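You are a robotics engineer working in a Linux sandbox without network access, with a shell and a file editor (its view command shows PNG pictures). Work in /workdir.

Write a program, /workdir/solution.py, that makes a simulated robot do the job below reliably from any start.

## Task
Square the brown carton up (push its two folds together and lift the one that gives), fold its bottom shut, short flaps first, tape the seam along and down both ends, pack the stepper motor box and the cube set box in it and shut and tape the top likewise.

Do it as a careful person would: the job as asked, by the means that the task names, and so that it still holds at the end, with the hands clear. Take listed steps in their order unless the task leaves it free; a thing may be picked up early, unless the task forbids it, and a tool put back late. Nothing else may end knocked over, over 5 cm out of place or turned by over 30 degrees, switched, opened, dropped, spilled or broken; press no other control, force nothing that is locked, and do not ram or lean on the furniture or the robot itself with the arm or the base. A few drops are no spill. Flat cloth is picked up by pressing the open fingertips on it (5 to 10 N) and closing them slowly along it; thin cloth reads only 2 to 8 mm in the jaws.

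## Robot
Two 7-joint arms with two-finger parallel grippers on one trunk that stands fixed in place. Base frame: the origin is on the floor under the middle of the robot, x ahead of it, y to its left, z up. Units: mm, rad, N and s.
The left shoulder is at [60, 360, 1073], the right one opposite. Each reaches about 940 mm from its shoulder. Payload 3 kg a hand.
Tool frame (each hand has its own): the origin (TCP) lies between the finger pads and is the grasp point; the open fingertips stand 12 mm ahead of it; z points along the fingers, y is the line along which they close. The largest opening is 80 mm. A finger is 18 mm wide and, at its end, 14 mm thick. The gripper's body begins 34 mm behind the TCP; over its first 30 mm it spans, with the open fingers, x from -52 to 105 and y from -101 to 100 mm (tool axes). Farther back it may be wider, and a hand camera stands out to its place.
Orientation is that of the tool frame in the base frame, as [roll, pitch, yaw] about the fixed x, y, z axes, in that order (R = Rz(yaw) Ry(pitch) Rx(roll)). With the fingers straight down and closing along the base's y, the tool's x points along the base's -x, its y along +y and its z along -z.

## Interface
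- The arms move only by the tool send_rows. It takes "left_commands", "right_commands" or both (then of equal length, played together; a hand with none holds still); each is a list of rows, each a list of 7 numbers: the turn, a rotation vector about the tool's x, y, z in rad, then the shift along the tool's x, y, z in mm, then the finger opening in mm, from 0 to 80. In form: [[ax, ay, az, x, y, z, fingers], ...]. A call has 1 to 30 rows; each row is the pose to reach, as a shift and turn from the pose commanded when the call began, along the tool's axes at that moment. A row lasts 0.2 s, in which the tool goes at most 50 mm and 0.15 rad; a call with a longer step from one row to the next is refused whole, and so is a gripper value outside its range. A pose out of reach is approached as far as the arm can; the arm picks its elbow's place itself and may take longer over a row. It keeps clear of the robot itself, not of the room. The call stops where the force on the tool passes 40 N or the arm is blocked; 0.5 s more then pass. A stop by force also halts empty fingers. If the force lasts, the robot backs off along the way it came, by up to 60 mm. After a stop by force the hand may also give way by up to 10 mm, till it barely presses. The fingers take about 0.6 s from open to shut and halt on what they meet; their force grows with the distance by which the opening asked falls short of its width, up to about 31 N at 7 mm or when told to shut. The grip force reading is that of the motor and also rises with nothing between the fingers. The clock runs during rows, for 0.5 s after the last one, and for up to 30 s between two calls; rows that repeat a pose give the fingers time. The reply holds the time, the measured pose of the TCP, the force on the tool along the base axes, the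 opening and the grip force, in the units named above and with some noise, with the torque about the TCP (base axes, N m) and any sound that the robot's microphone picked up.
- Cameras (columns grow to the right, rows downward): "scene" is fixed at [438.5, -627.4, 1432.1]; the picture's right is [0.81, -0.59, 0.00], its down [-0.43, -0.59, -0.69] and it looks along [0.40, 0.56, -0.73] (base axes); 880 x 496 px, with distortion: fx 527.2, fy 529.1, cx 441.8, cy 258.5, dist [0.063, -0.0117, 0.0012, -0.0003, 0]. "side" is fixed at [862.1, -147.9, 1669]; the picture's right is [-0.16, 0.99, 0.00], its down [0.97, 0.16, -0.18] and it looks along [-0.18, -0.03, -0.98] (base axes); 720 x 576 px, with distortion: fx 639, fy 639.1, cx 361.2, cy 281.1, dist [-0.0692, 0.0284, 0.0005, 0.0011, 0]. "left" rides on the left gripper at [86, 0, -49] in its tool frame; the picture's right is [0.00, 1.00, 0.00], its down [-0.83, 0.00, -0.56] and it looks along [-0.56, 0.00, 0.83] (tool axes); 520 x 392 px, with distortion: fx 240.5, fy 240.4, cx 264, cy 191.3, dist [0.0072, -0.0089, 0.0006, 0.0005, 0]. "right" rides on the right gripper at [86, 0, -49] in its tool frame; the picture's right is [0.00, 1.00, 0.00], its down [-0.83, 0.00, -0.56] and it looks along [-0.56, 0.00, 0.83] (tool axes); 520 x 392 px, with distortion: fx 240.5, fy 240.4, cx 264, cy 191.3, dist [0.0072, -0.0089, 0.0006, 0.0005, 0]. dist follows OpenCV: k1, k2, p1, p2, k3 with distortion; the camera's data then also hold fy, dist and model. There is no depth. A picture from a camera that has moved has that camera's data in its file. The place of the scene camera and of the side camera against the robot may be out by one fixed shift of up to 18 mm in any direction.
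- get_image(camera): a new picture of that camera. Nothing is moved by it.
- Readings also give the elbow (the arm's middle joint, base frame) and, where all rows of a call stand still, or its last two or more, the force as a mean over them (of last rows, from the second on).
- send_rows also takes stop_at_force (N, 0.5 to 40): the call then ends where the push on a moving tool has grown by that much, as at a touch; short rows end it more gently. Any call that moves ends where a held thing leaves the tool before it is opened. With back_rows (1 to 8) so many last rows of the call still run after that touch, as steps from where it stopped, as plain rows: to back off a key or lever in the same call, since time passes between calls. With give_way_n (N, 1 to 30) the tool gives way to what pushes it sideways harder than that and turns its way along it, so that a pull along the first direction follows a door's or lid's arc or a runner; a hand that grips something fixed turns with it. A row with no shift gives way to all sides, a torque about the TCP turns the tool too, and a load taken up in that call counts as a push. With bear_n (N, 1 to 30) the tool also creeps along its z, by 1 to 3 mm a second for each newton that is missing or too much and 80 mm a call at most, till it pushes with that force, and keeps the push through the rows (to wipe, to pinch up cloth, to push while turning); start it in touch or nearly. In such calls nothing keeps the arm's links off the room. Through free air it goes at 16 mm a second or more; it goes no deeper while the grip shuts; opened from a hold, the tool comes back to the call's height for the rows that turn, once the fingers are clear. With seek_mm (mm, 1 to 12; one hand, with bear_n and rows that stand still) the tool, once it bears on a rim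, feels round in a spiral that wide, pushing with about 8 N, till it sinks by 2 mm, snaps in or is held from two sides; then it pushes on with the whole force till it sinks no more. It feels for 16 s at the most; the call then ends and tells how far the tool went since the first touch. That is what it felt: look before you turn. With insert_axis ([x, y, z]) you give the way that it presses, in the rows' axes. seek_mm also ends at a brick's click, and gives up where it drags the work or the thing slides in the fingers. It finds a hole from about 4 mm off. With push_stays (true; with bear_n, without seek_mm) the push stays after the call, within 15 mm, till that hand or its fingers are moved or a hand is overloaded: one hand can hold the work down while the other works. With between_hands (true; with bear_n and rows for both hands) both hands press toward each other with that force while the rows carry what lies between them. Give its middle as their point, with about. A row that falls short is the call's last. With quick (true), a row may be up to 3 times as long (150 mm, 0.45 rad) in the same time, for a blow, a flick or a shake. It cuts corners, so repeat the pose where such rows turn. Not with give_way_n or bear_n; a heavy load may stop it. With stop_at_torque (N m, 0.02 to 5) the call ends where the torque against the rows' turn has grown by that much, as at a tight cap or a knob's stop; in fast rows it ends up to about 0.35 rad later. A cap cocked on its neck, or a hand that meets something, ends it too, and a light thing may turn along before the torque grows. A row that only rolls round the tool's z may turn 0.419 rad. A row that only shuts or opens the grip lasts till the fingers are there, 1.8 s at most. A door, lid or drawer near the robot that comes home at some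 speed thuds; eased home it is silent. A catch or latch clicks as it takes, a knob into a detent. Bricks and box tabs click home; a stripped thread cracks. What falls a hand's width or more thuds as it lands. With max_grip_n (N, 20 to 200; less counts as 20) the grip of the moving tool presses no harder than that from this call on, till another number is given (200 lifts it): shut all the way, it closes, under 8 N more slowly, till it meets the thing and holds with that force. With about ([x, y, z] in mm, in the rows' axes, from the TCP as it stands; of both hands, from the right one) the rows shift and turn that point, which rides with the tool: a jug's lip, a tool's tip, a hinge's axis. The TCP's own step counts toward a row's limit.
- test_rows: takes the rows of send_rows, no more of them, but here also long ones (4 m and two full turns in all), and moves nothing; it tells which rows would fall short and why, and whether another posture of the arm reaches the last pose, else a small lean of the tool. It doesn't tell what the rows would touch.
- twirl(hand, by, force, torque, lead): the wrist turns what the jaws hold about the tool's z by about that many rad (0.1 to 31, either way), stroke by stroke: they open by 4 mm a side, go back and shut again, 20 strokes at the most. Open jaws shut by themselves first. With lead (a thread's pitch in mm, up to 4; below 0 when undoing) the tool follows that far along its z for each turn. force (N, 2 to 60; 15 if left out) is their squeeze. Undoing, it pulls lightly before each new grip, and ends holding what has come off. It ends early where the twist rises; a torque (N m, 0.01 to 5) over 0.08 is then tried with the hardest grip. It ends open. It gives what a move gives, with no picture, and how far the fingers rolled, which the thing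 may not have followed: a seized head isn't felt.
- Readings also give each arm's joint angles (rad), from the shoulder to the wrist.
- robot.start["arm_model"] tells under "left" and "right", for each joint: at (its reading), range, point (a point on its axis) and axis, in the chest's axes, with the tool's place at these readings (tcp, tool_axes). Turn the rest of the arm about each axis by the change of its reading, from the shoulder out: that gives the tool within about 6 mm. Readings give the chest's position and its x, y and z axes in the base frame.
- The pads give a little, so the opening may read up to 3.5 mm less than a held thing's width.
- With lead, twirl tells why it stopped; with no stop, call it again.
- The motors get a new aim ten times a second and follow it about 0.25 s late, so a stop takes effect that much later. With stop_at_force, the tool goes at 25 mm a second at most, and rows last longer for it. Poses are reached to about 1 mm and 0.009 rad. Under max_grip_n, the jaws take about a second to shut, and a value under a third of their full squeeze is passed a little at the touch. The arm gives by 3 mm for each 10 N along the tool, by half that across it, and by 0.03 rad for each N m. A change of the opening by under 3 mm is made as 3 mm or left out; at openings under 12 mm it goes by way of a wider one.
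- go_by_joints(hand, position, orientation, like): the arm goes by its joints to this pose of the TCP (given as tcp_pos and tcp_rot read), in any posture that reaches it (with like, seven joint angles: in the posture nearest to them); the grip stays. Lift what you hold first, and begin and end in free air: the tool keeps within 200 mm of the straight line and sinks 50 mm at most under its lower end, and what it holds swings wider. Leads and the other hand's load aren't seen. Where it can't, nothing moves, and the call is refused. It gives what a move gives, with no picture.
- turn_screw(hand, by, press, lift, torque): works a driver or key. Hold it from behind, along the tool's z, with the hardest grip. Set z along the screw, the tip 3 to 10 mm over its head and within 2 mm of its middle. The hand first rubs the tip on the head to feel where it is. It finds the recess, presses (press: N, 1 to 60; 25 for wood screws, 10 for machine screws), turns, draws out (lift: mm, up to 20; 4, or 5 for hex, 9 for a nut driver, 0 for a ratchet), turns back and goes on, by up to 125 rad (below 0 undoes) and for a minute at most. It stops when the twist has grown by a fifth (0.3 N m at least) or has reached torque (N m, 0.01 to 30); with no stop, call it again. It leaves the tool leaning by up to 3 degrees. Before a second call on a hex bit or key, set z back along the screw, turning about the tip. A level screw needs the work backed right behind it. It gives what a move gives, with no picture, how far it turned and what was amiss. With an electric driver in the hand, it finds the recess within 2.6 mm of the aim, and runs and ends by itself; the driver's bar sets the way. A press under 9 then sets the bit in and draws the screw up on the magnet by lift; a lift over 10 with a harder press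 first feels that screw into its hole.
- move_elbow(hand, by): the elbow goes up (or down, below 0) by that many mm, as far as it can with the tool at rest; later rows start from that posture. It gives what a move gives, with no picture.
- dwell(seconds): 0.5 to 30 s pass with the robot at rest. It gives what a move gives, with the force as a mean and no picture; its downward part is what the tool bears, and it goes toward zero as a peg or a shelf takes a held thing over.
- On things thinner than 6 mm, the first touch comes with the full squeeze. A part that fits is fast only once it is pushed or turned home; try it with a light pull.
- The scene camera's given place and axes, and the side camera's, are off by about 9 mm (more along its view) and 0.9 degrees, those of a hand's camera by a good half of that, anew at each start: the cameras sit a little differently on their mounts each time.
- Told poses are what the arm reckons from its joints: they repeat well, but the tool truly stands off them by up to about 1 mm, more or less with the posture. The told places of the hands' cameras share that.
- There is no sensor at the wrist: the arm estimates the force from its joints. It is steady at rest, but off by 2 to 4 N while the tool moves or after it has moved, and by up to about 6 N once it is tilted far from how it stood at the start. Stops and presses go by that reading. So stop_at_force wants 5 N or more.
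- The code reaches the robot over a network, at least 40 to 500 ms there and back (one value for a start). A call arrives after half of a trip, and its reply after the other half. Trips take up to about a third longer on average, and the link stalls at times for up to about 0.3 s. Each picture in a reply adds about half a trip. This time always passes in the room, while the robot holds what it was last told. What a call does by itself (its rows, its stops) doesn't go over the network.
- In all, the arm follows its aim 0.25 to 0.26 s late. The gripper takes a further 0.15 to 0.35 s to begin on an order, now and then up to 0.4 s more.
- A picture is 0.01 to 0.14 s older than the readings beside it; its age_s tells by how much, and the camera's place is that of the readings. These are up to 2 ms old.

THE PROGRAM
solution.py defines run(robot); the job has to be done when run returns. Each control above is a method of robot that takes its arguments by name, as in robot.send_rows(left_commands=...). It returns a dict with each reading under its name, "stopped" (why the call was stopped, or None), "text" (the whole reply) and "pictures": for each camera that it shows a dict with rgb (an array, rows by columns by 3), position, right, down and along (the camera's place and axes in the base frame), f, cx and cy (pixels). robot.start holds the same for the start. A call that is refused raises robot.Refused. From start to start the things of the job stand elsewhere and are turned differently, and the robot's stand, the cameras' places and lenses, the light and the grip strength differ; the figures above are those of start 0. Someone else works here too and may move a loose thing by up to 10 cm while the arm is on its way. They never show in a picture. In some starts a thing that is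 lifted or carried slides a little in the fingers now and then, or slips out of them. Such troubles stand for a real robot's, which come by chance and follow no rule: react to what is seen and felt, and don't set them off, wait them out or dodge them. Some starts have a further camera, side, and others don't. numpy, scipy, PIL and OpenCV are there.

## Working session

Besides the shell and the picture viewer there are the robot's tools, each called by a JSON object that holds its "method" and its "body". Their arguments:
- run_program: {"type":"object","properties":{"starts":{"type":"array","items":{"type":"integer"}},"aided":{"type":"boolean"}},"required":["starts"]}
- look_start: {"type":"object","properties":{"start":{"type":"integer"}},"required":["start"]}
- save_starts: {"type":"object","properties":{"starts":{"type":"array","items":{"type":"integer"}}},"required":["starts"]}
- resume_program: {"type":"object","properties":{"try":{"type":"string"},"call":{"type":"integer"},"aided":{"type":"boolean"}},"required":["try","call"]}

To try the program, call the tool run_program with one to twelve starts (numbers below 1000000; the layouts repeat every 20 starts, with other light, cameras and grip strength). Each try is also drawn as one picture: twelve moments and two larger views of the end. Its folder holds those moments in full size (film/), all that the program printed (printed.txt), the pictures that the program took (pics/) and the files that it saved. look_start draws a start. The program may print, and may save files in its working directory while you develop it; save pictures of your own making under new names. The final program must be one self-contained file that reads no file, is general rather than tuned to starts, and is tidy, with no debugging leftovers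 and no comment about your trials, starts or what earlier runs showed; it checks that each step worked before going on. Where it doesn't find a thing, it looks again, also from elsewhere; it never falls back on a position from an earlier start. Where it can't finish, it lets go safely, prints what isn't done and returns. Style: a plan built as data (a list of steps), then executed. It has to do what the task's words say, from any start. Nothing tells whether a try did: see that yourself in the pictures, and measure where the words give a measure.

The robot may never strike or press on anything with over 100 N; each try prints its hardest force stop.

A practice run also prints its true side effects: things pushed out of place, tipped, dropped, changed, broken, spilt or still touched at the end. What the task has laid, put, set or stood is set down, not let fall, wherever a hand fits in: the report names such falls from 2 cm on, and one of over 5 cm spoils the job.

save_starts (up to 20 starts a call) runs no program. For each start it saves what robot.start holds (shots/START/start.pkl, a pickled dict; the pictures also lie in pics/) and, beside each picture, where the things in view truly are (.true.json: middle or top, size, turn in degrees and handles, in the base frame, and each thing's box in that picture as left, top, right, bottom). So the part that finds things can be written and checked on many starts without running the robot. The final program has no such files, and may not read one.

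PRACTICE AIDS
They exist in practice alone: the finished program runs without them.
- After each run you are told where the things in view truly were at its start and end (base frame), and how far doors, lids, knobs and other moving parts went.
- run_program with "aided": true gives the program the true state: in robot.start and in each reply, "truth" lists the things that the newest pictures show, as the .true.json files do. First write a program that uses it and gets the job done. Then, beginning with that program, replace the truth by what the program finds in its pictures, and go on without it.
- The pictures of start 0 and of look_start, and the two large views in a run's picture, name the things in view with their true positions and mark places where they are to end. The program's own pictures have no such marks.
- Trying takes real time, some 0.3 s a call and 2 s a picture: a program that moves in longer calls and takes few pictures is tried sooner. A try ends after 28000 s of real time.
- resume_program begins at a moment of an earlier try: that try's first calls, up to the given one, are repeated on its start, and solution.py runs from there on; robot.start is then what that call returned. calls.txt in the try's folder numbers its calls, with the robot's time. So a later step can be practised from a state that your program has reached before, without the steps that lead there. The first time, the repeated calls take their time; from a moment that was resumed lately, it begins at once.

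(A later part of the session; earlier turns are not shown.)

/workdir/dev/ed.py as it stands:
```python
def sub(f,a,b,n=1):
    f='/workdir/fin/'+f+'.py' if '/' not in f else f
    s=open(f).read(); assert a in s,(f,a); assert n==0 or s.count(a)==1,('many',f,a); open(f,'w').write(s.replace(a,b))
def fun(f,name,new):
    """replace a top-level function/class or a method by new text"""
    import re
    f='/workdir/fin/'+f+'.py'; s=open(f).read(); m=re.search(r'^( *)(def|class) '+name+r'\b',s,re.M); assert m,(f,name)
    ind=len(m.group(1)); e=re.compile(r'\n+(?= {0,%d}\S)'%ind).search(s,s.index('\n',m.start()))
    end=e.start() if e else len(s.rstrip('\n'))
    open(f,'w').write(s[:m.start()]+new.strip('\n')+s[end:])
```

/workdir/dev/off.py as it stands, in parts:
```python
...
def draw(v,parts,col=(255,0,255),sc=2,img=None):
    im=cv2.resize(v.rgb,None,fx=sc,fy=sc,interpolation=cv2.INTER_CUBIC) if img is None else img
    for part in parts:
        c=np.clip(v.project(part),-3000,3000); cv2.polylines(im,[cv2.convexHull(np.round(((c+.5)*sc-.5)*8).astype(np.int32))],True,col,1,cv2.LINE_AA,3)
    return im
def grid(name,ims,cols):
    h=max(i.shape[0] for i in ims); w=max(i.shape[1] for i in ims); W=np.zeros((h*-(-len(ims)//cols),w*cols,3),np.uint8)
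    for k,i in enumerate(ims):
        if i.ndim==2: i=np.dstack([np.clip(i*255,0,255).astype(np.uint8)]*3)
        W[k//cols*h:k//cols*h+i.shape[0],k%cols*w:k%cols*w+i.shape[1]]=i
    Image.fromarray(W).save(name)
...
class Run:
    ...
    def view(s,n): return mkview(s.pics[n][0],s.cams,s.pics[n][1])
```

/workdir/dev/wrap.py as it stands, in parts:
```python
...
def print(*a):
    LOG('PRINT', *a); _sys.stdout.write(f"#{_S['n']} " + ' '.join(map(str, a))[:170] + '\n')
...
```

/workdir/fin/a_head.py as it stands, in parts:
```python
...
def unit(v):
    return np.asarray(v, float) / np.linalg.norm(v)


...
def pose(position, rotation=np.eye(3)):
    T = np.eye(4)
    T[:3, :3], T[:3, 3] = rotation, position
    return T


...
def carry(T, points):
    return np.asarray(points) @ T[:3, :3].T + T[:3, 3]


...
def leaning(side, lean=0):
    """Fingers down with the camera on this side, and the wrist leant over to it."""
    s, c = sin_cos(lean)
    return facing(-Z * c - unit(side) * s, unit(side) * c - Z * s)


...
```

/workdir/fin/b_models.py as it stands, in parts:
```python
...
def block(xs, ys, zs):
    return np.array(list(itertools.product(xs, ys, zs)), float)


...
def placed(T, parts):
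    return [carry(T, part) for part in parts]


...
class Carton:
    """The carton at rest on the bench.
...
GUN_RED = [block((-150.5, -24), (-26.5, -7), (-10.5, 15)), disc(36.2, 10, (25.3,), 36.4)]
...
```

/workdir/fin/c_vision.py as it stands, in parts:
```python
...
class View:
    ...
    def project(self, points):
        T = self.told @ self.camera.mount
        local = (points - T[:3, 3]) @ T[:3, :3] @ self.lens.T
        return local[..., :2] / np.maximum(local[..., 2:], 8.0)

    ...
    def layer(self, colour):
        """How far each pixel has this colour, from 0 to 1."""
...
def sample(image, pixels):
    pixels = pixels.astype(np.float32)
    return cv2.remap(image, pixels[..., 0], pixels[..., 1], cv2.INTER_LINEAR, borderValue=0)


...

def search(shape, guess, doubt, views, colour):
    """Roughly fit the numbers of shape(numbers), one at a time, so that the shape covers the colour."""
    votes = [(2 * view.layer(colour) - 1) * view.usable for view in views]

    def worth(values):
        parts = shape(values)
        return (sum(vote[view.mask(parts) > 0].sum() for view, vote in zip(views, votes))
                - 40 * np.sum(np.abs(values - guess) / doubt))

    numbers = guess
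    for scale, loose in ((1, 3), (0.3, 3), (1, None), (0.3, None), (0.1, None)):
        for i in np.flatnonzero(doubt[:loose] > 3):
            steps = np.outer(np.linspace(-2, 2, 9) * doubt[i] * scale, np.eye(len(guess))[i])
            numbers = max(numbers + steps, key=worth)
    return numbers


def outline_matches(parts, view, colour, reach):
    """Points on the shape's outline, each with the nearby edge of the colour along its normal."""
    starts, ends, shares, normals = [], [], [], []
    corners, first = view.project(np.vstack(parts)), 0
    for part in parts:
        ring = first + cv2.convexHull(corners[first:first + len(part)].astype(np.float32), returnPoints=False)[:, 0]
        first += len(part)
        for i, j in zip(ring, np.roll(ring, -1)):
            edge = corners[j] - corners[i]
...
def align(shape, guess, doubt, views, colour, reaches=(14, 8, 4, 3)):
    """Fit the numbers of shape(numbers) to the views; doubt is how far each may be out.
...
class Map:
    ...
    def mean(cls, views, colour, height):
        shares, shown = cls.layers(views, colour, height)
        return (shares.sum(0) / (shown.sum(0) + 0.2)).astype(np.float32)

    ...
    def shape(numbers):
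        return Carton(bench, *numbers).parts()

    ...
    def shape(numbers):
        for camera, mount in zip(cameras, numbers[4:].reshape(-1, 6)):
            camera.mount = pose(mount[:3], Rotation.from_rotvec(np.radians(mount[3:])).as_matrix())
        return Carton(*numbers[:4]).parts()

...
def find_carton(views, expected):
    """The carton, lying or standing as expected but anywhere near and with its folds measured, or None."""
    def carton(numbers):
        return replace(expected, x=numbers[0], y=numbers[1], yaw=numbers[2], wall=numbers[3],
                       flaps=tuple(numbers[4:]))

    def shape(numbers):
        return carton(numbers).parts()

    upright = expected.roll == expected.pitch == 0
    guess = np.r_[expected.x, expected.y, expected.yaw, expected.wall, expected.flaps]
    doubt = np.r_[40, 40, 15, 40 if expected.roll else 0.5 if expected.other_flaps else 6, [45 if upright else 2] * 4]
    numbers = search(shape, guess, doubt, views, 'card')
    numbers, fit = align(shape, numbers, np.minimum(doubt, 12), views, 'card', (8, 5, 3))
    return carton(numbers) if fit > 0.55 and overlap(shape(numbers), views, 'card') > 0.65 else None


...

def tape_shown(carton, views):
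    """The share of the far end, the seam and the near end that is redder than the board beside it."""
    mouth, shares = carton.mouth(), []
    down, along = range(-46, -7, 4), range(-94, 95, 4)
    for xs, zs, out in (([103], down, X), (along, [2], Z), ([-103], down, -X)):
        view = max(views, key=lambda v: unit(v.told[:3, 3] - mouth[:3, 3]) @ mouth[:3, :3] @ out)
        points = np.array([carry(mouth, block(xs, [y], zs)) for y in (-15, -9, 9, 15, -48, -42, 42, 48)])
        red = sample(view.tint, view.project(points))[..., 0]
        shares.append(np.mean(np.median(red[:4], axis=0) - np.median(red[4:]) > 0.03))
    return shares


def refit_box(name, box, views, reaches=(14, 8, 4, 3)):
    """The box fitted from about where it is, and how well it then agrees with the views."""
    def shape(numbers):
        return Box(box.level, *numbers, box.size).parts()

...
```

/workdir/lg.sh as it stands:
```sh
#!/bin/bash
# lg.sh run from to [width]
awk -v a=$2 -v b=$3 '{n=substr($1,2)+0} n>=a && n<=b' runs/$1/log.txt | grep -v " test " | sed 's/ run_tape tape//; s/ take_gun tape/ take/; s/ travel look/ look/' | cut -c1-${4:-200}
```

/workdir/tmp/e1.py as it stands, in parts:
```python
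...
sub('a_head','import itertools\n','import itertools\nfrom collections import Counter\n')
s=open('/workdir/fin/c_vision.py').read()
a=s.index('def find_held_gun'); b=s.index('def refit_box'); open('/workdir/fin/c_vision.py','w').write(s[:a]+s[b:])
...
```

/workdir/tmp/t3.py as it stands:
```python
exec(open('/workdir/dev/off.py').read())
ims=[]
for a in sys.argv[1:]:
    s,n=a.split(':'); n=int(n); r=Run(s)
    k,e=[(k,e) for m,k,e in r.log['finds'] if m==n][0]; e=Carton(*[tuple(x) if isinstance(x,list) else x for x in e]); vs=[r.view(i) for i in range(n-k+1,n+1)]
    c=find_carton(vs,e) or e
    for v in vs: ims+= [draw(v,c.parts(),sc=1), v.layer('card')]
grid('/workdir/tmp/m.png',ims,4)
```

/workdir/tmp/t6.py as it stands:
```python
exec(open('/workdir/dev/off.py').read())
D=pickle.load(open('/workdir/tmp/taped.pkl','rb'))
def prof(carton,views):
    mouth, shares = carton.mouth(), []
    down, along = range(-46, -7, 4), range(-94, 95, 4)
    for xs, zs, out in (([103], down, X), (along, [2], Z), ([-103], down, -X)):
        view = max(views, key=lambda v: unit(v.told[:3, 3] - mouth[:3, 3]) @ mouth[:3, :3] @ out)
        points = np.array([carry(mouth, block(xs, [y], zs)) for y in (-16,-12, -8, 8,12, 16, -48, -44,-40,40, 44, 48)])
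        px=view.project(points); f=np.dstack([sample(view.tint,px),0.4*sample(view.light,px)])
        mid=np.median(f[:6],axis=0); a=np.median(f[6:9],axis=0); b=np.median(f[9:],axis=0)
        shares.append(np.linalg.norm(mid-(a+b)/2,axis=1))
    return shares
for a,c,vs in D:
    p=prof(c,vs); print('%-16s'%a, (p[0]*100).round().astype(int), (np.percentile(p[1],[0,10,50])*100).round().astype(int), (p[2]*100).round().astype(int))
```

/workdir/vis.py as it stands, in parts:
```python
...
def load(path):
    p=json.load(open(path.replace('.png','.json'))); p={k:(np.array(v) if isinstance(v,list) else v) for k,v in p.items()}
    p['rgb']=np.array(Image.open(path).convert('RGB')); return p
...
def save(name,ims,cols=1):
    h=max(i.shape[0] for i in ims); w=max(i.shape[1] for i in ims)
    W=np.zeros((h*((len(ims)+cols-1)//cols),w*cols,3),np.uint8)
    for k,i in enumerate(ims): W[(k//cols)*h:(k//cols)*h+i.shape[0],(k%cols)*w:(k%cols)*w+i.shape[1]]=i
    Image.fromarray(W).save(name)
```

```bash
cd /workdir && ./lg.sh 040_start5 150 190 190 | sed 's/l\[[^]]*\] e\[[^]]*\]/L/' | cut -c1-150; echo; ./lg.sh 040_start4 155 180 190 | sed 's/l\[[^]]*\] e\[[^]]*\]/L/' | cut -c1-150
```

```text
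#150 309s  travel take L F[0,0,8] o45.0 r[786,-648,880] e[-0.2,0.4,-0.2] F[2,1,-0] o60.1 T[0.02,0.21,-0.25] 
#151 pic right take C[690,-73,856] y165.0 t90 w87 b(89,92,89,95) S[795,247,765] y0.0 Q[595,248,755] y0.0 G[830,-627,769] y6.0
#151 = find_gun T[830.4,-627.5,770.1] y5.9 z0.0 0.2s
#152 310s  take L F[0,-1,8] o45.0 r[786,-649,816] e[0.1,0.2,0.8] F[1,0,-1] o60.1 T[-0.04,0.19,-0.19] 
#153 312s  take L F[0,0,7] o45.0 r[786,-649,769] e[-0.2,0.3,-0.7] F[0,0,0] o60.1 
#154 315s  jaws take L F[0,0,8] o45.0 r[786,-649,770] e[-0.5,0.4,-0.5] F[2,0,0] o22.0 
#155 322s  take L F[-0,0,8] o45.3 r[709,-367,1127] e[-0.4,-0.8,-0.2] F[-0,0,-4] o22.0 T[0.25,0.41,-0.22] 
#156 323s  take L F[-1,0,8] o45.3 r[724,-291,1160] e[-0.2,-0.2,-0.3] F[-0,-1,-6] o22.0 T[0.32,0.17,-0.26] 
#157 326s  L F[0,1,7] o45.3 r[852,-120,1120] e[0.1,-0,-1] F[-1,-1,-6] o22.0 T[0.21,0.34,-0.42] 
#158 328s  roll L F[0,1,7] o45.3 r[852,-120,1040] e[-0.2,0.1,-0.2] F[-0,-0,-6] o22.0 T[0.2,0.29,-0.18] 
#159 329s  roll meet L F[0,1,7] o45.3 r[840,-117,1040] e[-0.3,-0.1,-0] F[0,-0,-6] o22.0 T[0.19,0.29,-0.15] 
#160 330s  roll meet L F[0,1,7] o45.3 r[833,-114,1040] e[-0.5,0.3,-0.1] F[-1,-2,-6] o22.0 T[0.24,0.19,-0.24] 
#161 332s  roll meet L F[0,1,7] o45.3 r[831,-114,1041] e[0.5,-0.6,0.8] F[2,-2,-5] o22.0 
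#162 333s  roll L F[-0,1,7] o45.3 r[826,-113,1040] e[0.7,-0.5,-0.1] F[4,-1,-6] o22.3 T[0.05,-0.39,-0.21] 
#163 338s  roll L F[-0,1,7] o45.3 r[819,-110,1105] e[-0.2,0.3,-0.3] F[0,-1,-6] o22.0 T[0.34,0.45,-0.16] 
#164 340s  roll meet L F[-1,2,7] o45.3 r[798,-104,1114] e[-0.2,-0.2,-0.6] F[-1,-0,-6] o22.0 T[0.21,0.32,-0.32] 
#165 341s  roll meet L F[-1,2,7] o45.3 r[797,-104,1107] e[-0.5,0.5,0.1] F[-0,1,-6] o22.0 T[0.24,0.36,-0.3] 
#166 342s  roll meet r[798,-104,1106] e[-0.3,0.2,2.2] F[1,-2,1] o22.0 T[0.17,0.28,-0.14] heard: rip 
#167 348s  roll r[700,-77,1106] e[0.4,-0.7,3.4] F[2,-1,6] o22.0 heard: rip, rip, rip 
#168 350s  L F[-1,-0,-2] o45.9 T[0.05,-0.29,0] 
#169 355s  L F[2,-1,0] o80.0 
#170 357s  L F[0,-0,19] o79.7 T[0.22,0.28,-0.08] 
#171 364s  roll L F[-0,0,20] o79.7 T[0.22,0.3,-0.08] r[572,-39,1111] e[-0.4,-0.3,0.1] F[0,-1,-6] o22.0 T[0.35,0.37,-0.15] heard: rip, rip, rip 
#172 371s  roll L F[-1,0,17] o79.7 r[388,13,957] e[-0.5,-0.2,0.1] F[0,-1,-6] o22.0 T[0.33,0.56,-0.22] 
#173 372s  roll meet L F[-1,0,18] o79.7 r[392,13,937] e[-0.7,0.2,0.1] F[0,-0,-4] o22.0 T[0.19,0.48,-0.3] 
#174 374s  roll meet L F[-1,0,18] o79.7 r[399,11,938] e[-0.5,0,0.5] F[-1,1,-6] o22.0 T[0.37,0.46,-0.42] 
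#175 375s  roll meet L F[1,-2,17] o79.7 r[401,10,937] e[-2.5,0.8,0.4] F[-6,2,-5] o22.0 T[0.4,0.67,-0.45] heard: rip 
#176 378s  roll L F[3,-3,17] o79.7 T[0.2,0.13,0.17] r[402,10,893] e[-3.2,0.8,-0.2] F[-6,2,-6] o22.0 T[0.46,0.61,-0.37] heard: rip 
#177 382s  roll L F[3,-3,16] o79.7 T[0.23,0.17,0.1] r[452,-5,988] e[-0.9,0.2,0] F[-2,-1,-6] o22.0 T[0.35,0.58,-0.34] 
#178 384s  roll L F[3,-3,16] o79.7 T[0.22,0.17,0.1] r[505,-20,1026] e[-0.3,-0.4,0.5] F[-2,0,-7] o22.3 T[0.59,0.81,-0.15] heard: snap 
#179 386s  roll L F[3,-3,16] o79.7 T[0.22,0.19,0.1] r[468,-9,1026] e[-0.7,0.1,-0.1] F[0,0,-7] o22.3 T[0.48,0.34,-0.11] 
#180 388s  L F[3,-1,-0] o80.0 T[0.08,0.25,-0.33] 
#181 391s  L F[1,-1,2] o80.0 r[578,-248,1163] e[0.1,0.3,-0.1] F[-0,-1,-3] o22.0 T[0.03,0.44,-0.21] 
#182 398s  put_gun_back tape r[650,-649,1000] e[-0.4,0.3,-0.6] F[2,1,-5] o22.0 T[-0.23,0.55,-0.25] 
#183 400s  put_gun_back tape r[786,-649,786] e[-0,0.2,0.7] F[1,1,-1] o22.0 T[-0.31,-0.02,-0.32] 
#184 403s  put_gun_back tape r[786,-649,771] e[-0.3,0.3,0.1] F[1,1,-2] o22.0 T[-0.13,0.18,-0.18] 
#185 405s  jaws put_gun_back tape r[786,-648,770] e[-0.5,0.7,-0.7] F[1,1,-0] o60.1 T[0,0.25,-0.13] 
#186 406s  put_gun_back tape r[786,-649,879] e[-0.8,0.1,-1.1] F[1,-0,-2] o60.1 
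#188 407s  look see_carton tape L F[1,-0,1] o80.0 r[786,-649,937] e[-0.5,0.6,-0.6] F[0,2,0] o60.1 
#189 412s  look see_carton tape L F[1,-0,-0] o80.0 r[754,-184,1042] e[-0.3,-0.1,-0.6] F[0,1,1] o80.0 
#190 pic left look see_carton tape C[691.5,-72.5,856] y165.0 t90 w87 b(90,92,90,95) S[795,247,765] y0.0 Q[595,248,755] y0.0

#155 327s  jaws take L F[-0,-0,10] o44.9 r[759,-472,769] e[-0.5,-0.5,0.4] F[-4,-2,-2] o22.1 T[0.17,-0.46,-0.14] 
#156 333s  take L F[-1,0,10] o45.2 T[-0.02,-0.04,-0.28] r[716,-325,1132] e[-0.4,0.4,0.1] F[-0,0,-8] o21.8 T[0.36,0.27,-0.11] 
#157 335s  take L F[-1,0,10] o45.2 T[-0.03,-0.05,-0.29] r[729,-296,1158] e[-0,0.3,-0.4] F[-3,2,-9] o21.8 T[0.02,0.26,-0.38] 
#158 338s  L F[-1,1,10] o45.2 T[0,-0.04,-0.28] r[850,-119,1118] e[-0.6,0.4,-0.3] F[-3,4,-8] o21.8 T[-0.07,0.32,-0.31] 
#159 339s  roll L F[-1,1,10] o45.2 T[0,-0.03,-0.28] r[850,-119,1038] e[-0.6,0.4,-0.4] F[-1,2,-7] o21.8 T[0,0.27,-0.33] 
#160 341s  roll meet L F[-1,1,10] o45.2 T[-0.02,-0.03,-0.27] r[838,-116,1039] e[-0.3,0.4,-0.2] F[-1,1,-8] o21.8 T[0.19,0.27,-0.15] 
#161 342s  roll meet L F[-1,1,10] o45.2 T[-0.01,-0.05,-0.3] r[832,-115,1038] e[0.2,0.4,-0.3] F[-2,1,-9] o21.8 T[0.35,0.12,-0.35] 
#162 344s  roll meet L F[-1,1,10] o45.2 T[-0.01,-0.04,-0.3] r[828,-114,1039] e[-0.1,0,-0] F[2,0,-8] o22.1 T[0.2,-0.18,-0.21] 
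#163 345s  roll L F[-2,2,11] o45.2 T[-0.05,-0.02,-0.3] r[823,-114,1039] e[0.8,-0.8,0.3] F[2,1,-11] o22.1 T[0.31,-0.6,-0.43] 
#164 350s  roll L F[-1,1,10] o45.2 T[-0.16,-0.04,-0.24] r[816,-111,1103] e[-0.2,0.7,-0.1] F[0,1,-5] o21.8 T[0.37,0.46,-0.22] heard: rip, rip 
#165 352s  roll meet L F[-1,1,10] o45.2 T[-0.16,-0.03,-0.27] r[794,-106,1112] e[-1.1,0.2,-0.4] F[-1,1,-10] o21.8 T[0.38,0.12,-0.22] 
#166 353s  roll meet L F[-1,1,10] o45.2 T[-0.13,-0.04,-0.26] r[795,-106,1106] e[-0.2,0.5,0.2] F[-2,1,-6] o21.8 T[0.1,0.18,-0.25] 
#167 354s  roll meet L F[-0,1,10] o45.2 T[-0.15,-0.05,-0.26] r[795,-106,1106] e[-0.4,0.6,4] F[-2,0,3] o21.8 T[0.06,0.28,-0.25] heard: rip 
#168 360s  roll L F[-1,1,10] o45.2 T[-0.14,-0.06,-0.26] r[697,-82,1106] e[0.6,0.4,3.5] F[-0,0,2] o21.8 T[-0.01,0.05,-0.25] heard: rip, rip, rip 
#169 362s  L F[-0,0,0] o45.9 
#170 368s  L F[-1,1,-0] o79.9 T[-0.39,-0.07,0.06] 
#171 370s  L F[-4,2,20] o79.9 T[-0.2,0.2,0.05] 
#172 376s  roll L F[-4,2,20] o79.9 T[-0.21,0.2,0.06] r[566,-50,1109] e[-0.8,0.4,-0.2] F[-0,0,-8] o21.8 T[0.2,0.27,-0.16] heard: rip, rip, rip 
#173 383s  roll L F[-4,2,20] o79.9 T[-0.19,0.21,0.05] r[382,-5,954] e[-0.4,-0.1,-0.5] F[-2,3,-9] o21.8 T[0.25,0.6,-0.42] 
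#174 385s  roll meet L F[-3,3,19] o79.9 T[-0.32,0.26,0.03] r[385,-6,936] e[-0.6,0.1,0.3] F[-0,3,-8] o21.8 T[0.06,0.51,-0.26] 
#175 386s  roll meet L F[-4,3,19] o79.9 T[-0.33,0.25,0.05] r[392,-8,935] e[-0.6,-0.3,0.1] F[-1,2,-8] o21.8 T[0.07,0.43,-0.26] 
#176 387s  roll meet L F[-1,2,18] o79.9 T[-0.42,0.25,0.09] r[394,-8,935] e[-2.9,0.8,-0.2] F[-6,4,-7] o22.1 T[-0.02,0.62,-0.38] heard: rip 
#177 391s  roll L F[0,2,18] o79.9 T[-0.43,0.29,0.1] r[394,-8,891] e[-3.4,1.2,-0.2] F[-8,4,-8] o22.1 T[0.29,0.66,-0.38] heard: rip, rip 
#178 394s  roll L F[-0,2,18] o79.9 T[-0.47,0.29,0.14] r[446,-21,986] e[-0.7,-0.1,-0.5] F[-3,3,-7] o22.1 T[0.08,0.67,-0.35] 
#179 397s  roll L F[-0,2,18] o79.9 T[-0.48,0.3,0.1] r[498,-33,1024] e[-0.9,0.4,-0.4] F[-4,1,-8] o22.1 T[0.36,0.92,-0.22] heard: snap 
#180 399s  roll L F[-1,3,18] o79.9 T[-0.48,0.29,0.11] r[462,-24,1024] e[-0.6,0.2,-0] F[-0,2,-10] o22.1 T[0.34,0.42,-0.23] 
```

```bash
cd /workdir
cat > tmp/t7.py <<'E'
exec(open('/workdir/dev/off.py').read())
r=Run('039_start6'); print([(n,v[1]) for n,v in r.pics.items() if 'right' in v[0] and v[1]<30])
GUN_GRIP = pose([-46, -17, 0], leaning(-X, 10))
ims=[]
for n in (194,198,220,383):
    v=r.view(n); G=v.tool@np.linalg.inv(GUN_GRIP); ims+=[draw(v,placed(G,GUN_RED[:1]),sc=1),v.layer('red')]
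grid('/workdir/tmp/m.png',ims,4)
E
python tmp/t7.py
```

```text
[(194, 22.0), (198, 22.0), (220, 22.2), (356, 22.0), (360, 22.0), (383, 22.2)]
```

View /workdir/tmp/m.png

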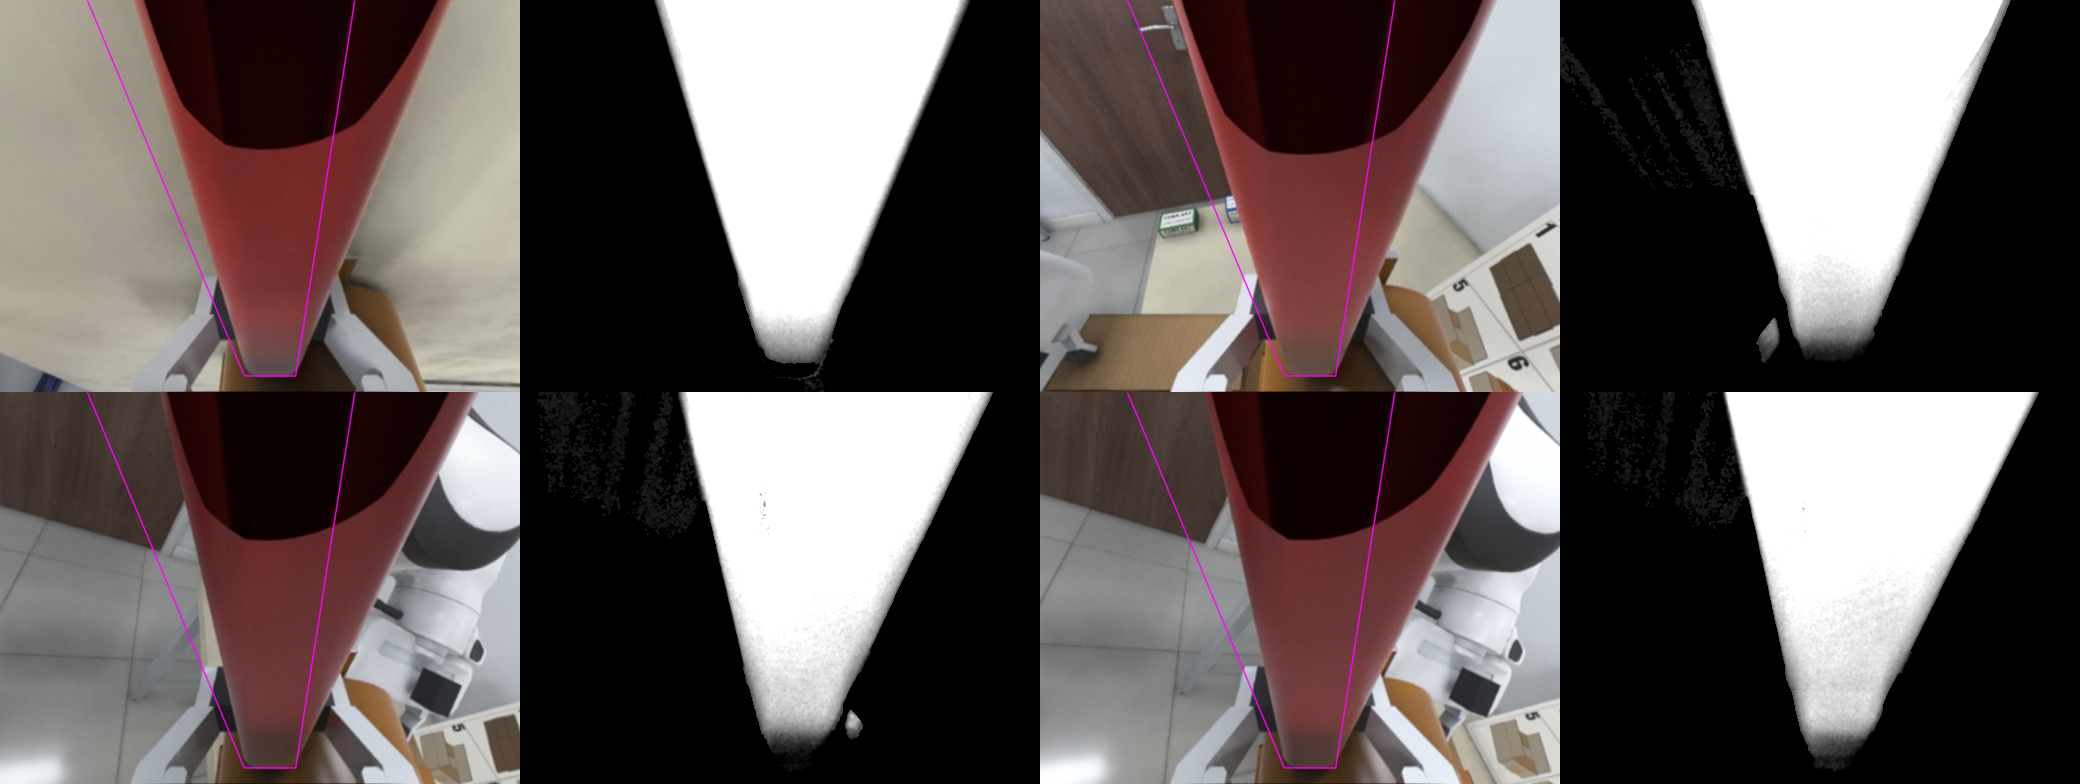

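```bash
cd /workdir && ls runs/040_start5/film | tail -4; ls runs/040_start5/pics | tail -3; python - <<'E'
from PIL import Image
import glob
f=sorted(glob.glob('/workdir/runs/040_start5/film/*'))
print([ (x.split('/')[-1],Image.open(x).size) for x in f])
E
ls shots/15/pics; python -c "
import json;d=json.load(open('/workdir/shots/15/pics/000_scene.true.json'));print([x for x in (d if isinstance(d,list) else d['things']) if 'gun' in x['name'] or 'tape' in x['name']])"
```

```text
08_427s.png
09_532s.png
10_737s.png
11_814s.png
366_left.png
370_right.json
370_right.png
[('00_0s.png', (640, 400)), ('01_24s.png', (640, 400)), ('02_61s.png', (640, 400)), ('03_86s.png', (640, 400)), ('04_115s.png', (640, 400)), ('05_178s.png', (640, 400)), ('06_226s.png', (640, 400)), ('07_340s.png', (640, 400)), ('08_427s.png', (640, 400)), ('09_532s.png', (640, 400)), ('10_737s.png', (640, 400)), ('11_814s.png', (640, 400))]
000_left.json
000_left.png
000_left.true.json
000_right.json
000_right.png
000_right.true.json
000_scene.json
000_scene.png
000_scene.true.json
000_side.json
000_side.png
000_side.true.json
[]
```

View /workdir/runs/040_start5/film.png

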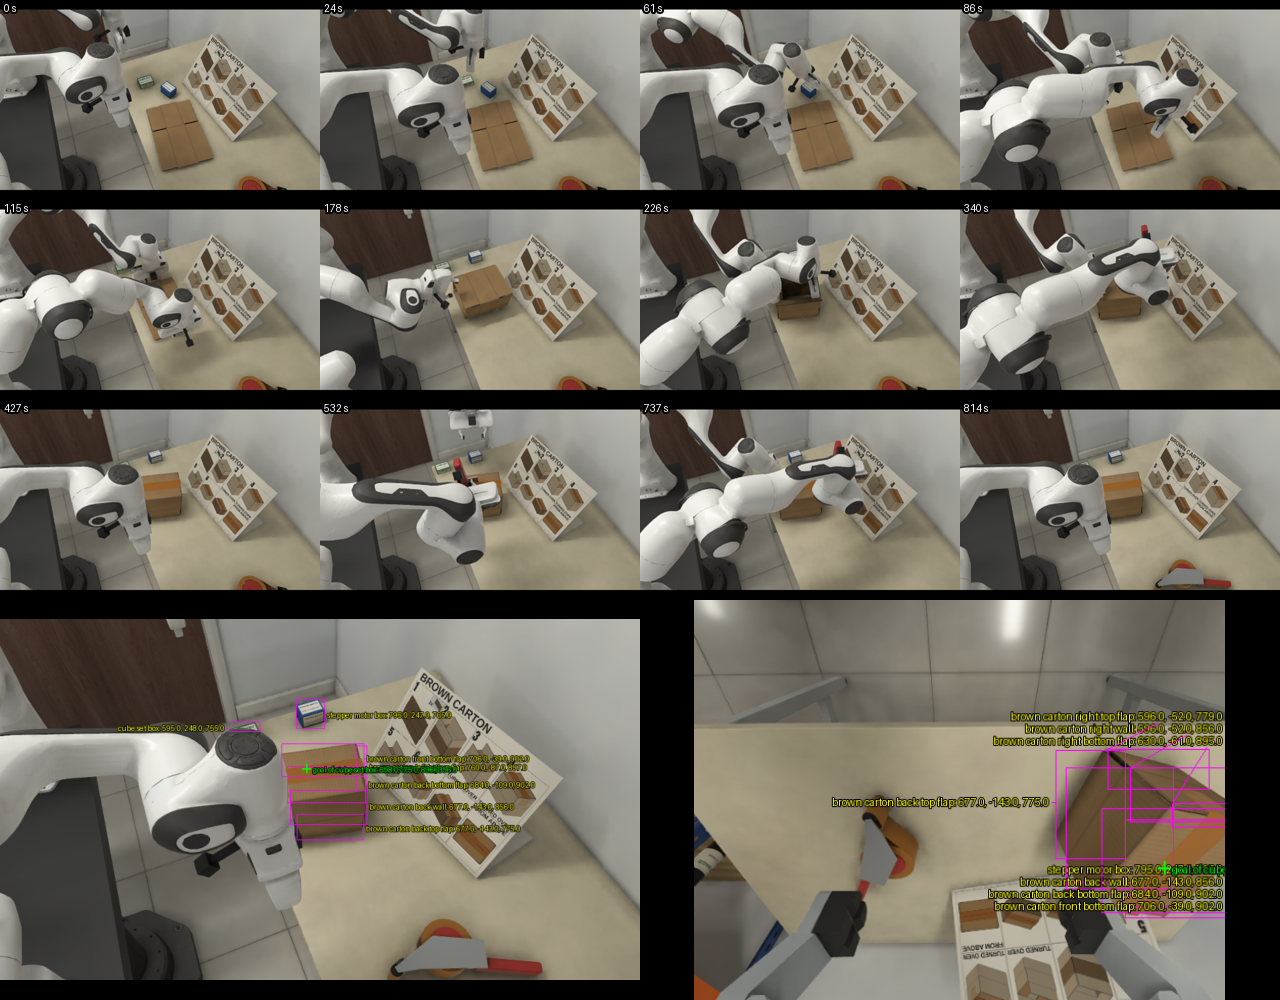

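```bash
cd /workdir
for s in 0 1 3 4 5 7 8 9 10 11 12 13; do echo -n "$s: "; awk '/STEP 2/{p=1} /STEP 3/{p=0} p' runs/040_start$s/log.txt | grep -E "= find_carton" | sed 's/.*C\[\([^]]*\)\] y\([^ ]*\).*/(\1 \2)/' | tr '\n' ' '; awk '/STEP 2/{p=1} /STEP 3/{p=0} p' runs/040_start$s/log.txt | grep -E "s  slide_flat" | head -2 | sed 's/.* F\(\[[^]]*\]\).*/\1/' | tr '\n' ' '; echo; done
```

```text
0: (735.6,-239.5 -121.5) (711.4,-85.4 -91.5) [-6,-1,15] [-2,-1,17] 
1: (740.8,-256.5 -103.5) (713.9,-79.6 -90.9) [-3,-3,17] [-1,1,15] 
3: (736.9,-268.2 -66.4) (714,-98 -70.7) (712.1,-85.6 -79.8) (712.7,-84.3 -85.6) (713.6,-84.9 -87.6) (713.5,-84.8 -87.5) [-4,0,18] [4,-1,15] 
4: (740.8,-187.4 -106.0) (713.1,-81 -91.2) [-7,-1,16] [-1,1,15] 
5: (712.7,-249.1 -97.7) (713.2,-84.3 -90.5) [-5,-2,16] [-1,0,13] 
7: (757.1,-206.4 -91.6) (714.3,-82.2 -90.6) [-6,-2,20] [4,-3,15] 
8: (687.6,-96.2 119.2) (713.5,-72.9 -99.0) (713.4,-79.9 -90.7) [-7,-1,18] [-1,2,15] 
9: (701,-275.5 -76.3) (713.2,-93.2 -79.9) (715.2,-80.4 -85.8) (714.1,-79.6 -87.6) [-6,-1,16] [4,1,12] 
10: (708.2,-174.1 -119.1) (711.1,-82.4 -97.1) (713.1,-80.9 -91.5) [-5,-1,18] [1,0,13] 
11: (713.8,-106 -100.9) (712.7,-80.1 -91.0) [-7,-2,16] [-4,-2,16] 
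12: (716.9,-132.7 -63.0) (712.8,-84 -74.4) (713.4,-79.1 -83.1) (713.6,-79.4 -87.6) [-5,-1,18] [2,-2,15] 
13: (755.6,-298 -111.7) (712.1,-80.9 -94.3) (712.9,-79.2 -91.0) [-6,0,18] [-2,1,15] 
```

```bash
cd /workdir && cat > tmp/t7.py <<'E'
exec(open('/workdir/dev/off.py').read())
r=Run('039_start6')
def held_handle(view):
    rows = np.arange(90, 260, 4)
    red = (view.layer('red') > 0.5).astype(np.uint8)
    count, labels = cv2.connectedComponents(cv2.morphologyEx(red, cv2.MORPH_OPEN, np.ones((15, 15), np.uint8)))
    handle = labels[rows] == 1 + np.bincount(labels[rows].ravel(), minlength=2)[1:].argmax()
    edges = handle.argmax(1), handle.shape[1] - handle[:, ::-1].argmax(1)
    T = np.linalg.inv(view.tool) @ view.told @ view.camera.mount
    planes=[]
    for e in edges:
        (slope,offset),res=np.polyfit(rows,e,1,full=True)[:2]
        planes.append(T[:3,:3]@unit(view.lens.T@[1,-slope,-offset]))
    axis=unit(np.cross(*planes)); axis*=np.sign(-axis[0])
    half=np.arccos(planes[0]@planes[1])/2
    d=np.hypot(11/np.tan(half),16)
    toward=unit(planes[0]-planes[1])
    p=T[:3,3]+d*toward; p=p-axis*p[0]/axis[0]
    return np.degrees(np.arctan2(axis[2],-axis[0])),np.degrees(np.arcsin(axis[1])),np.degrees(half),d,p,np.sqrt(res/len(rows))
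for n in (194,198,220,356,360,383):
    v=r.view(n); print(n,held_handle(v),[ (t['centre'],t['yaw'],t['tilt']) for t in r.pics[n][2] if 'gun' in t['name']], v.tool[:3,3])
E
python tmp/t7.py
```

```text
194 (np.float64(10.618544926800432), np.float64(0.04474943213319469), np.float64(26.749946041279262), np.float64(27.06052018546311), array([ 0.  ,  1.04, -4.32]), array([0.31])) [([793.0, -585.0, 769.0], 10.0, 0)] [ 752.16 -610.42  770.53]
198 (np.float64(11.122226229820559), np.float64(0.5153388435376479), np.float64(27.380814419989267), np.float64(26.590904484296193), array([ 0.  ,  1.58, -3.97]), array([0.35])) [([873.0, -108.0, 1075.0], -19.0, 90)] [ 856.3  -103.41 1120.93]
220 (np.float64(11.16315830241131), np.float64(-0.5892092472589909), np.float64(26.54360729296473), np.float64(27.219603735591903), array([ 0.  ,  1.8 , -3.45]), array([0.44])) [([510.0, -9.0, 997.0], -15.0, 90)] [ 470.75    0.09 1026.27]
356 (np.float64(10.724154720460533), np.float64(0.02296347220322917), np.float64(26.277477649441252), np.float64(27.428949292767406), array([ 0.  ,  0.97, -3.78]), array([0.34])) [([794.0, -585.0, 769.0], 10.0, 0)] [ 753.48 -609.7   770.72]
360 (np.float64(11.4021648309336), np.float64(0.4690377741942159), np.float64(27.194949354607516), np.float64(26.72669930872603), array([ 0.  ,  1.53, -3.38]), array([0.54])) [([866.0, -111.0, 1007.0], -33.0, 90)] [ 848.68 -107.05 1051.92]
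383 (np.float64(11.450420445993576), np.float64(-0.9107793586607507), np.float64(26.55804240382958), np.float64(27.208383764227758), array([ 0.  ,  1.7 , -3.06]), array([0.36])) [([501.0, -14.0, 929.0], -14.0, 90)] [462.49  -4.41 957.14]
```

```bash
cd /workdir && cat > tmp/t8.py <<'E'
exec(open('/workdir/dev/off.py').read())
import inspect
src=open('/workdir/fin/c_vision.py').read()
i=src.index('def search'); j=src.index('def outline_matches'); S0=src[i:j]
variants={'base':S0,'asym3':S0.replace("(2 * view.layer(colour) - 1)","np.interp(view.layer(colour), (0, 0.5, 1), (-3, 0, 1))"),}
errs={k:[] for k in variants}
for s in sys.argv[1:]:
    r=Run(s)
    for n,k,e in r.log['finds']:
        e=Carton(*[tuple(x) if isinstance(x,list) else x for x in e])
        if e.roll or e.pitch: continue
        t={}
        for i in range(n-k+1,n+1): t.update({x['name']:x for x in r.pics[i][2]})
        end='top' if e.other_flaps else 'bottom'
        a=[t.get(f'brown carton {q} {end} flap',{}).get('now') for q in ('back','left','front','right')]
        if None in a: continue
        vs=[r.view(i) for i in range(n-k+1,n+1)]; line_=''; worst=0
        for name,code in variants.items():
            exec(code); c=find_carton(vs,e)
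            if c is None: line_+=f' {name} None'; errs[name].append(99); worst=99; continue
            f=np.array(c.flaps); err=max(np.abs(np.sort(f[::2])-np.sort(a[::2])).max(),np.abs(np.sort(f[1::2])-np.sort(a[1::2])).max())
            errs[name].append(err); worst=max(worst,err); line_+=f' {name} {f.round().astype(int)}'
        if worst>11: print(s,n,np.round(a).astype(int),line_,flush=True)
for k,v in errs.items(): print(k,len(v),np.percentile(v,[50,90,100]))
E
(python tmp/t8.py 040_start{0,1,3,4,5,7} > tmp/o1.txt 2>&1 &  python tmp/t8.py 040_start{8,9,10,11,12,13} > tmp/o2.txt 2>&1; wait); cat tmp/o1.txt tmp/o2.txt
```

```text
040_start0 158 [53 93 53 95]  base [54 92 51 93] asym3 [ 54 108  51 107]
040_start0 264 [90 92 90 95]  base [85 90 85 91] asym3 [ 85  90  92 107]
040_start0 359 [-39  61 -31  57]  base [-38  56 -30  94] asym3 [-38  56 -31 105]
040_start0 380 [53 89 53 89]  base [51 91 54 91] asym3 [94 93 94 91]
040_start1 308 [-36  60 -33  58]  base [-35  58 -33  71] asym3 [-34  99 -33  71]
040_start1 325 [ 43  83 -33  88]  base [ 43  83 -33  76] asym3 [ 43 102 -33  76]
040_start1 346 [53 89 53 89]  base [52 92 53 91] asym3 [93 91 95 91]
040_start3 229 [90 97 90 95]  base [85 90 85 89] asym3 [89 96 85 83]
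040_start3 322 [-36  59 -31  59]  base [-36  60 -31  61] asym3 [-36  86 -31 101]
040_start3 338 [  3  69 -31  80]  base [  3  58 -31  61] asym3 [  3  75 -31  69]
040_start3 359 [53 89 53 89]  base [52 92 52 92] asym3 [93 92 93 99]
040_start4 192 [90 94 90 95]  base [85 90 84 90] asym3 [85 83 84 83]
040_start4 287 [-37  59 -32  60]  base [-36  60 -32  61] asym3 [-36 100 -32  61]
040_start4 308 [53 89 53 89]  base [52 92 53 91] asym3 [52 94 93 92]
040_start5 191 [90 92 90 95]  base [85 90 63 89] asym3 [89 91 84 89]
040_start5 199 [90 92 90 95]  base [90 92 61 87] asym3 [ 90 104  84  83]
040_start5 248 [90 92 90 95]  base [84 90 64 89] asym3 [89 91 84 89]
040_start5 256 [90 92 90 95]  base [90 92 62 86] asym3 [ 90 102  84  87]
040_start5 306 [90 92 90 95]  base [83 90 67 88] asym3 [83 90 84 90]
040_start5 314 [90 92 90 95]  base [85 91 62 82] asym3 [89 97 83 82]
040_start7 306 [90 92 90 95]  base [85 90 84 91] asym3 [85 83 84 83]
base 67 [ 3.69 20.72 32.86]
asym3 67 [ 6.04 39.46 43.61]
040_start8 300 [-36  60 -32  60]  base [-35  63 -32  61] asym3 [-35  91 -32  67]
040_start8 317 [ 43  84 -32  88]  base [ 42  84 -31  76] asym3 [ 42 104 -31  76]
040_start8 338 [53 89 53 89]  base [52 92 52 92] asym3 [94 91 92 91]
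040_start9 152 [-30  73 -30  73]  base [-30  24 -30  76] asym3 [-30  75 -30  74]
040_start9 178 [44 97 45 96]  base [43 23 45 94] asym3 [43 74 45 93]
040_start9 187 [44 97 45 96]  base [43 83 45 96] asym3 [43 83 45 96]
040_start9 196 [44 97 45 96]  base [44 81 45 99] asym3 [ 44  82  45 106]
040_start9 205 [44 97 45 96]  base [ 44  81  45 102] asym3 [ 44  81  45 102]
040_start10 296 [-38  62 -32  58]  base [-37  60 -32  59] asym3 [-37 119 -32  63]
040_start10 333 [53 89 53 89]  base [52 92 53 91] asym3 [94 96 93 84]
040_start11 142 [53 95 53 95]  base [53 92 51 92] asym3 [53 92 92 99]
040_start12 210 [53 98 53 95]  base [52 91 53 92] asym3 [ 52  91  53 110]
040_start12 259 [90 98 91 95]  base [88 87 85 90] asym3 [88 81 85 82]
040_start12 354 [-36  61 -34  60]  base [-35  57 -33  71] asym3 [-35  53 -33  74]
040_start12 423 [90 90 90 90]  base [84 88 85 91] asym3 [ 84  79  85 105]
040_start13 237 [90 95 90 96]  base [86 90 86 92] asym3 [89 83 86 93]
040_start13 245 [90 95 90 96]  base [87 90 86 93] asym3 [ 91  83  86 107]
040_start13 263 [90 95 90 96]  base [87 89 86 96] asym3 [ 89  84  86 107]
040_start13 281 [90 95 90 96]  base [87 88 86 97] asym3 [ 88  81  86 117]
base 60 [ 4.91  8.39 72.14]
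asym3 60 [ 5.41 21.04 57.73]
```

```bash
cd /workdir && cat > tmp/e1.py <<'E'
exec(open('/workdir/dev/ed.py').read())
sub('c_vision',"""    numbers = search(shape, guess, doubt, views, 'card')
    numbers, fit = align(shape, numbers, np.minimum(doubt, 12), views, 'card', (8, 5, 3))
""","""    rough = search(shape, guess, doubt, views, 'card')
    numbers, fit = max((align(shape, start, np.minimum(doubt, 12), views, 'card', (8, 5, 3))
                        for start in (rough, np.r_[rough[:4], guess[4:]])), key=lambda f: f[1])
""")
fun('c_vision','tape_shown','''
def tape_shown(carton, views):
    """The share of the far end, the seam and the near end that looks unlike the board on both sides of it."""
    mouth, shares = carton.mouth(), []
    down, along = range(-46, -7, 4), range(-94, 95, 4)
    for xs, zs, out in (([103], down, X), (along, [2], Z), ([-103], down, -X)):
        view = max(views, key=lambda v: unit(v.told[:3, 3] - mouth[:3, 3]) @ mouth[:3, :3] @ out)

        def colour(ys):
            pixels = view.project(np.array([carry(mouth, block(xs, [y], zs)) for y in ys]))
            return np.median(np.dstack([sample(view.tint, pixels), 0.4 * sample(view.light, pixels)]), axis=0)

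        board = (colour((-48, -44, -40)) + colour((40, 44, 48))) / 2
        shares.append(np.mean(np.linalg.norm(colour((-16, -12, -8, 8, 12, 16)) - board, axis=1) > 0.05))
    return shares
''')
sub('e_job','> 1500','> 14')
E
python tmp/e1.py; sed -i "s/^variants=.*/variants={'base':S0}/" tmp/t8.py
(python tmp/t8.py 040_start{0,1,3,4,5,7} > tmp/o1.txt 2>&1 &  python tmp/t8.py 040_start{8,9,10,11,12,13} > tmp/o2.txt 2>&1; wait); cat tmp/o1.txt tmp/o2.txt
```

```text
040_start1 308 [-36  60 -33  58]  base [-35  58 -33  71]
040_start3 338 [  3  69 -31  80]  base [  3  58 -31  61]
040_start5 199 [90 92 90 95]  base [90 92 61 83]
040_start5 256 [90 92 90 95]  base [90 92 62 86]
040_start5 314 [90 92 90 95]  base [85 91 62 82]
base 67 [ 3.69  9.91 29.32]
040_start9 152 [-30  73 -30  73]  base [-30  24 -30  76]
040_start9 178 [44 97 45 96]  base [43 23 45 94]
040_start9 187 [44 97 45 96]  base [43 83 45 96]
040_start9 196 [44 97 45 96]  base [44 81 45 99]
040_start9 205 [44 97 45 96]  base [ 44  81  45 102]
040_start11 306 [90 95 91 95]  base [85 90 85 81]
040_start12 259 [90 98 91 95]  base [88 81 85 82]
040_start12 423 [90 90 90 90]  base [84 79 85 91]
base 60 [ 4.8  12.85 72.14]
```

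```bash
cd /workdir && python tmp/t3.py 040_start9:152 && python - <<'E'
from PIL import Image
im=Image.open('/workdir/tmp/m.png'); im.crop((1040,0,2080,392)).resize((1560,588)).save('/workdir/tmp/m2.png')
E
```

```text
(no output)
```

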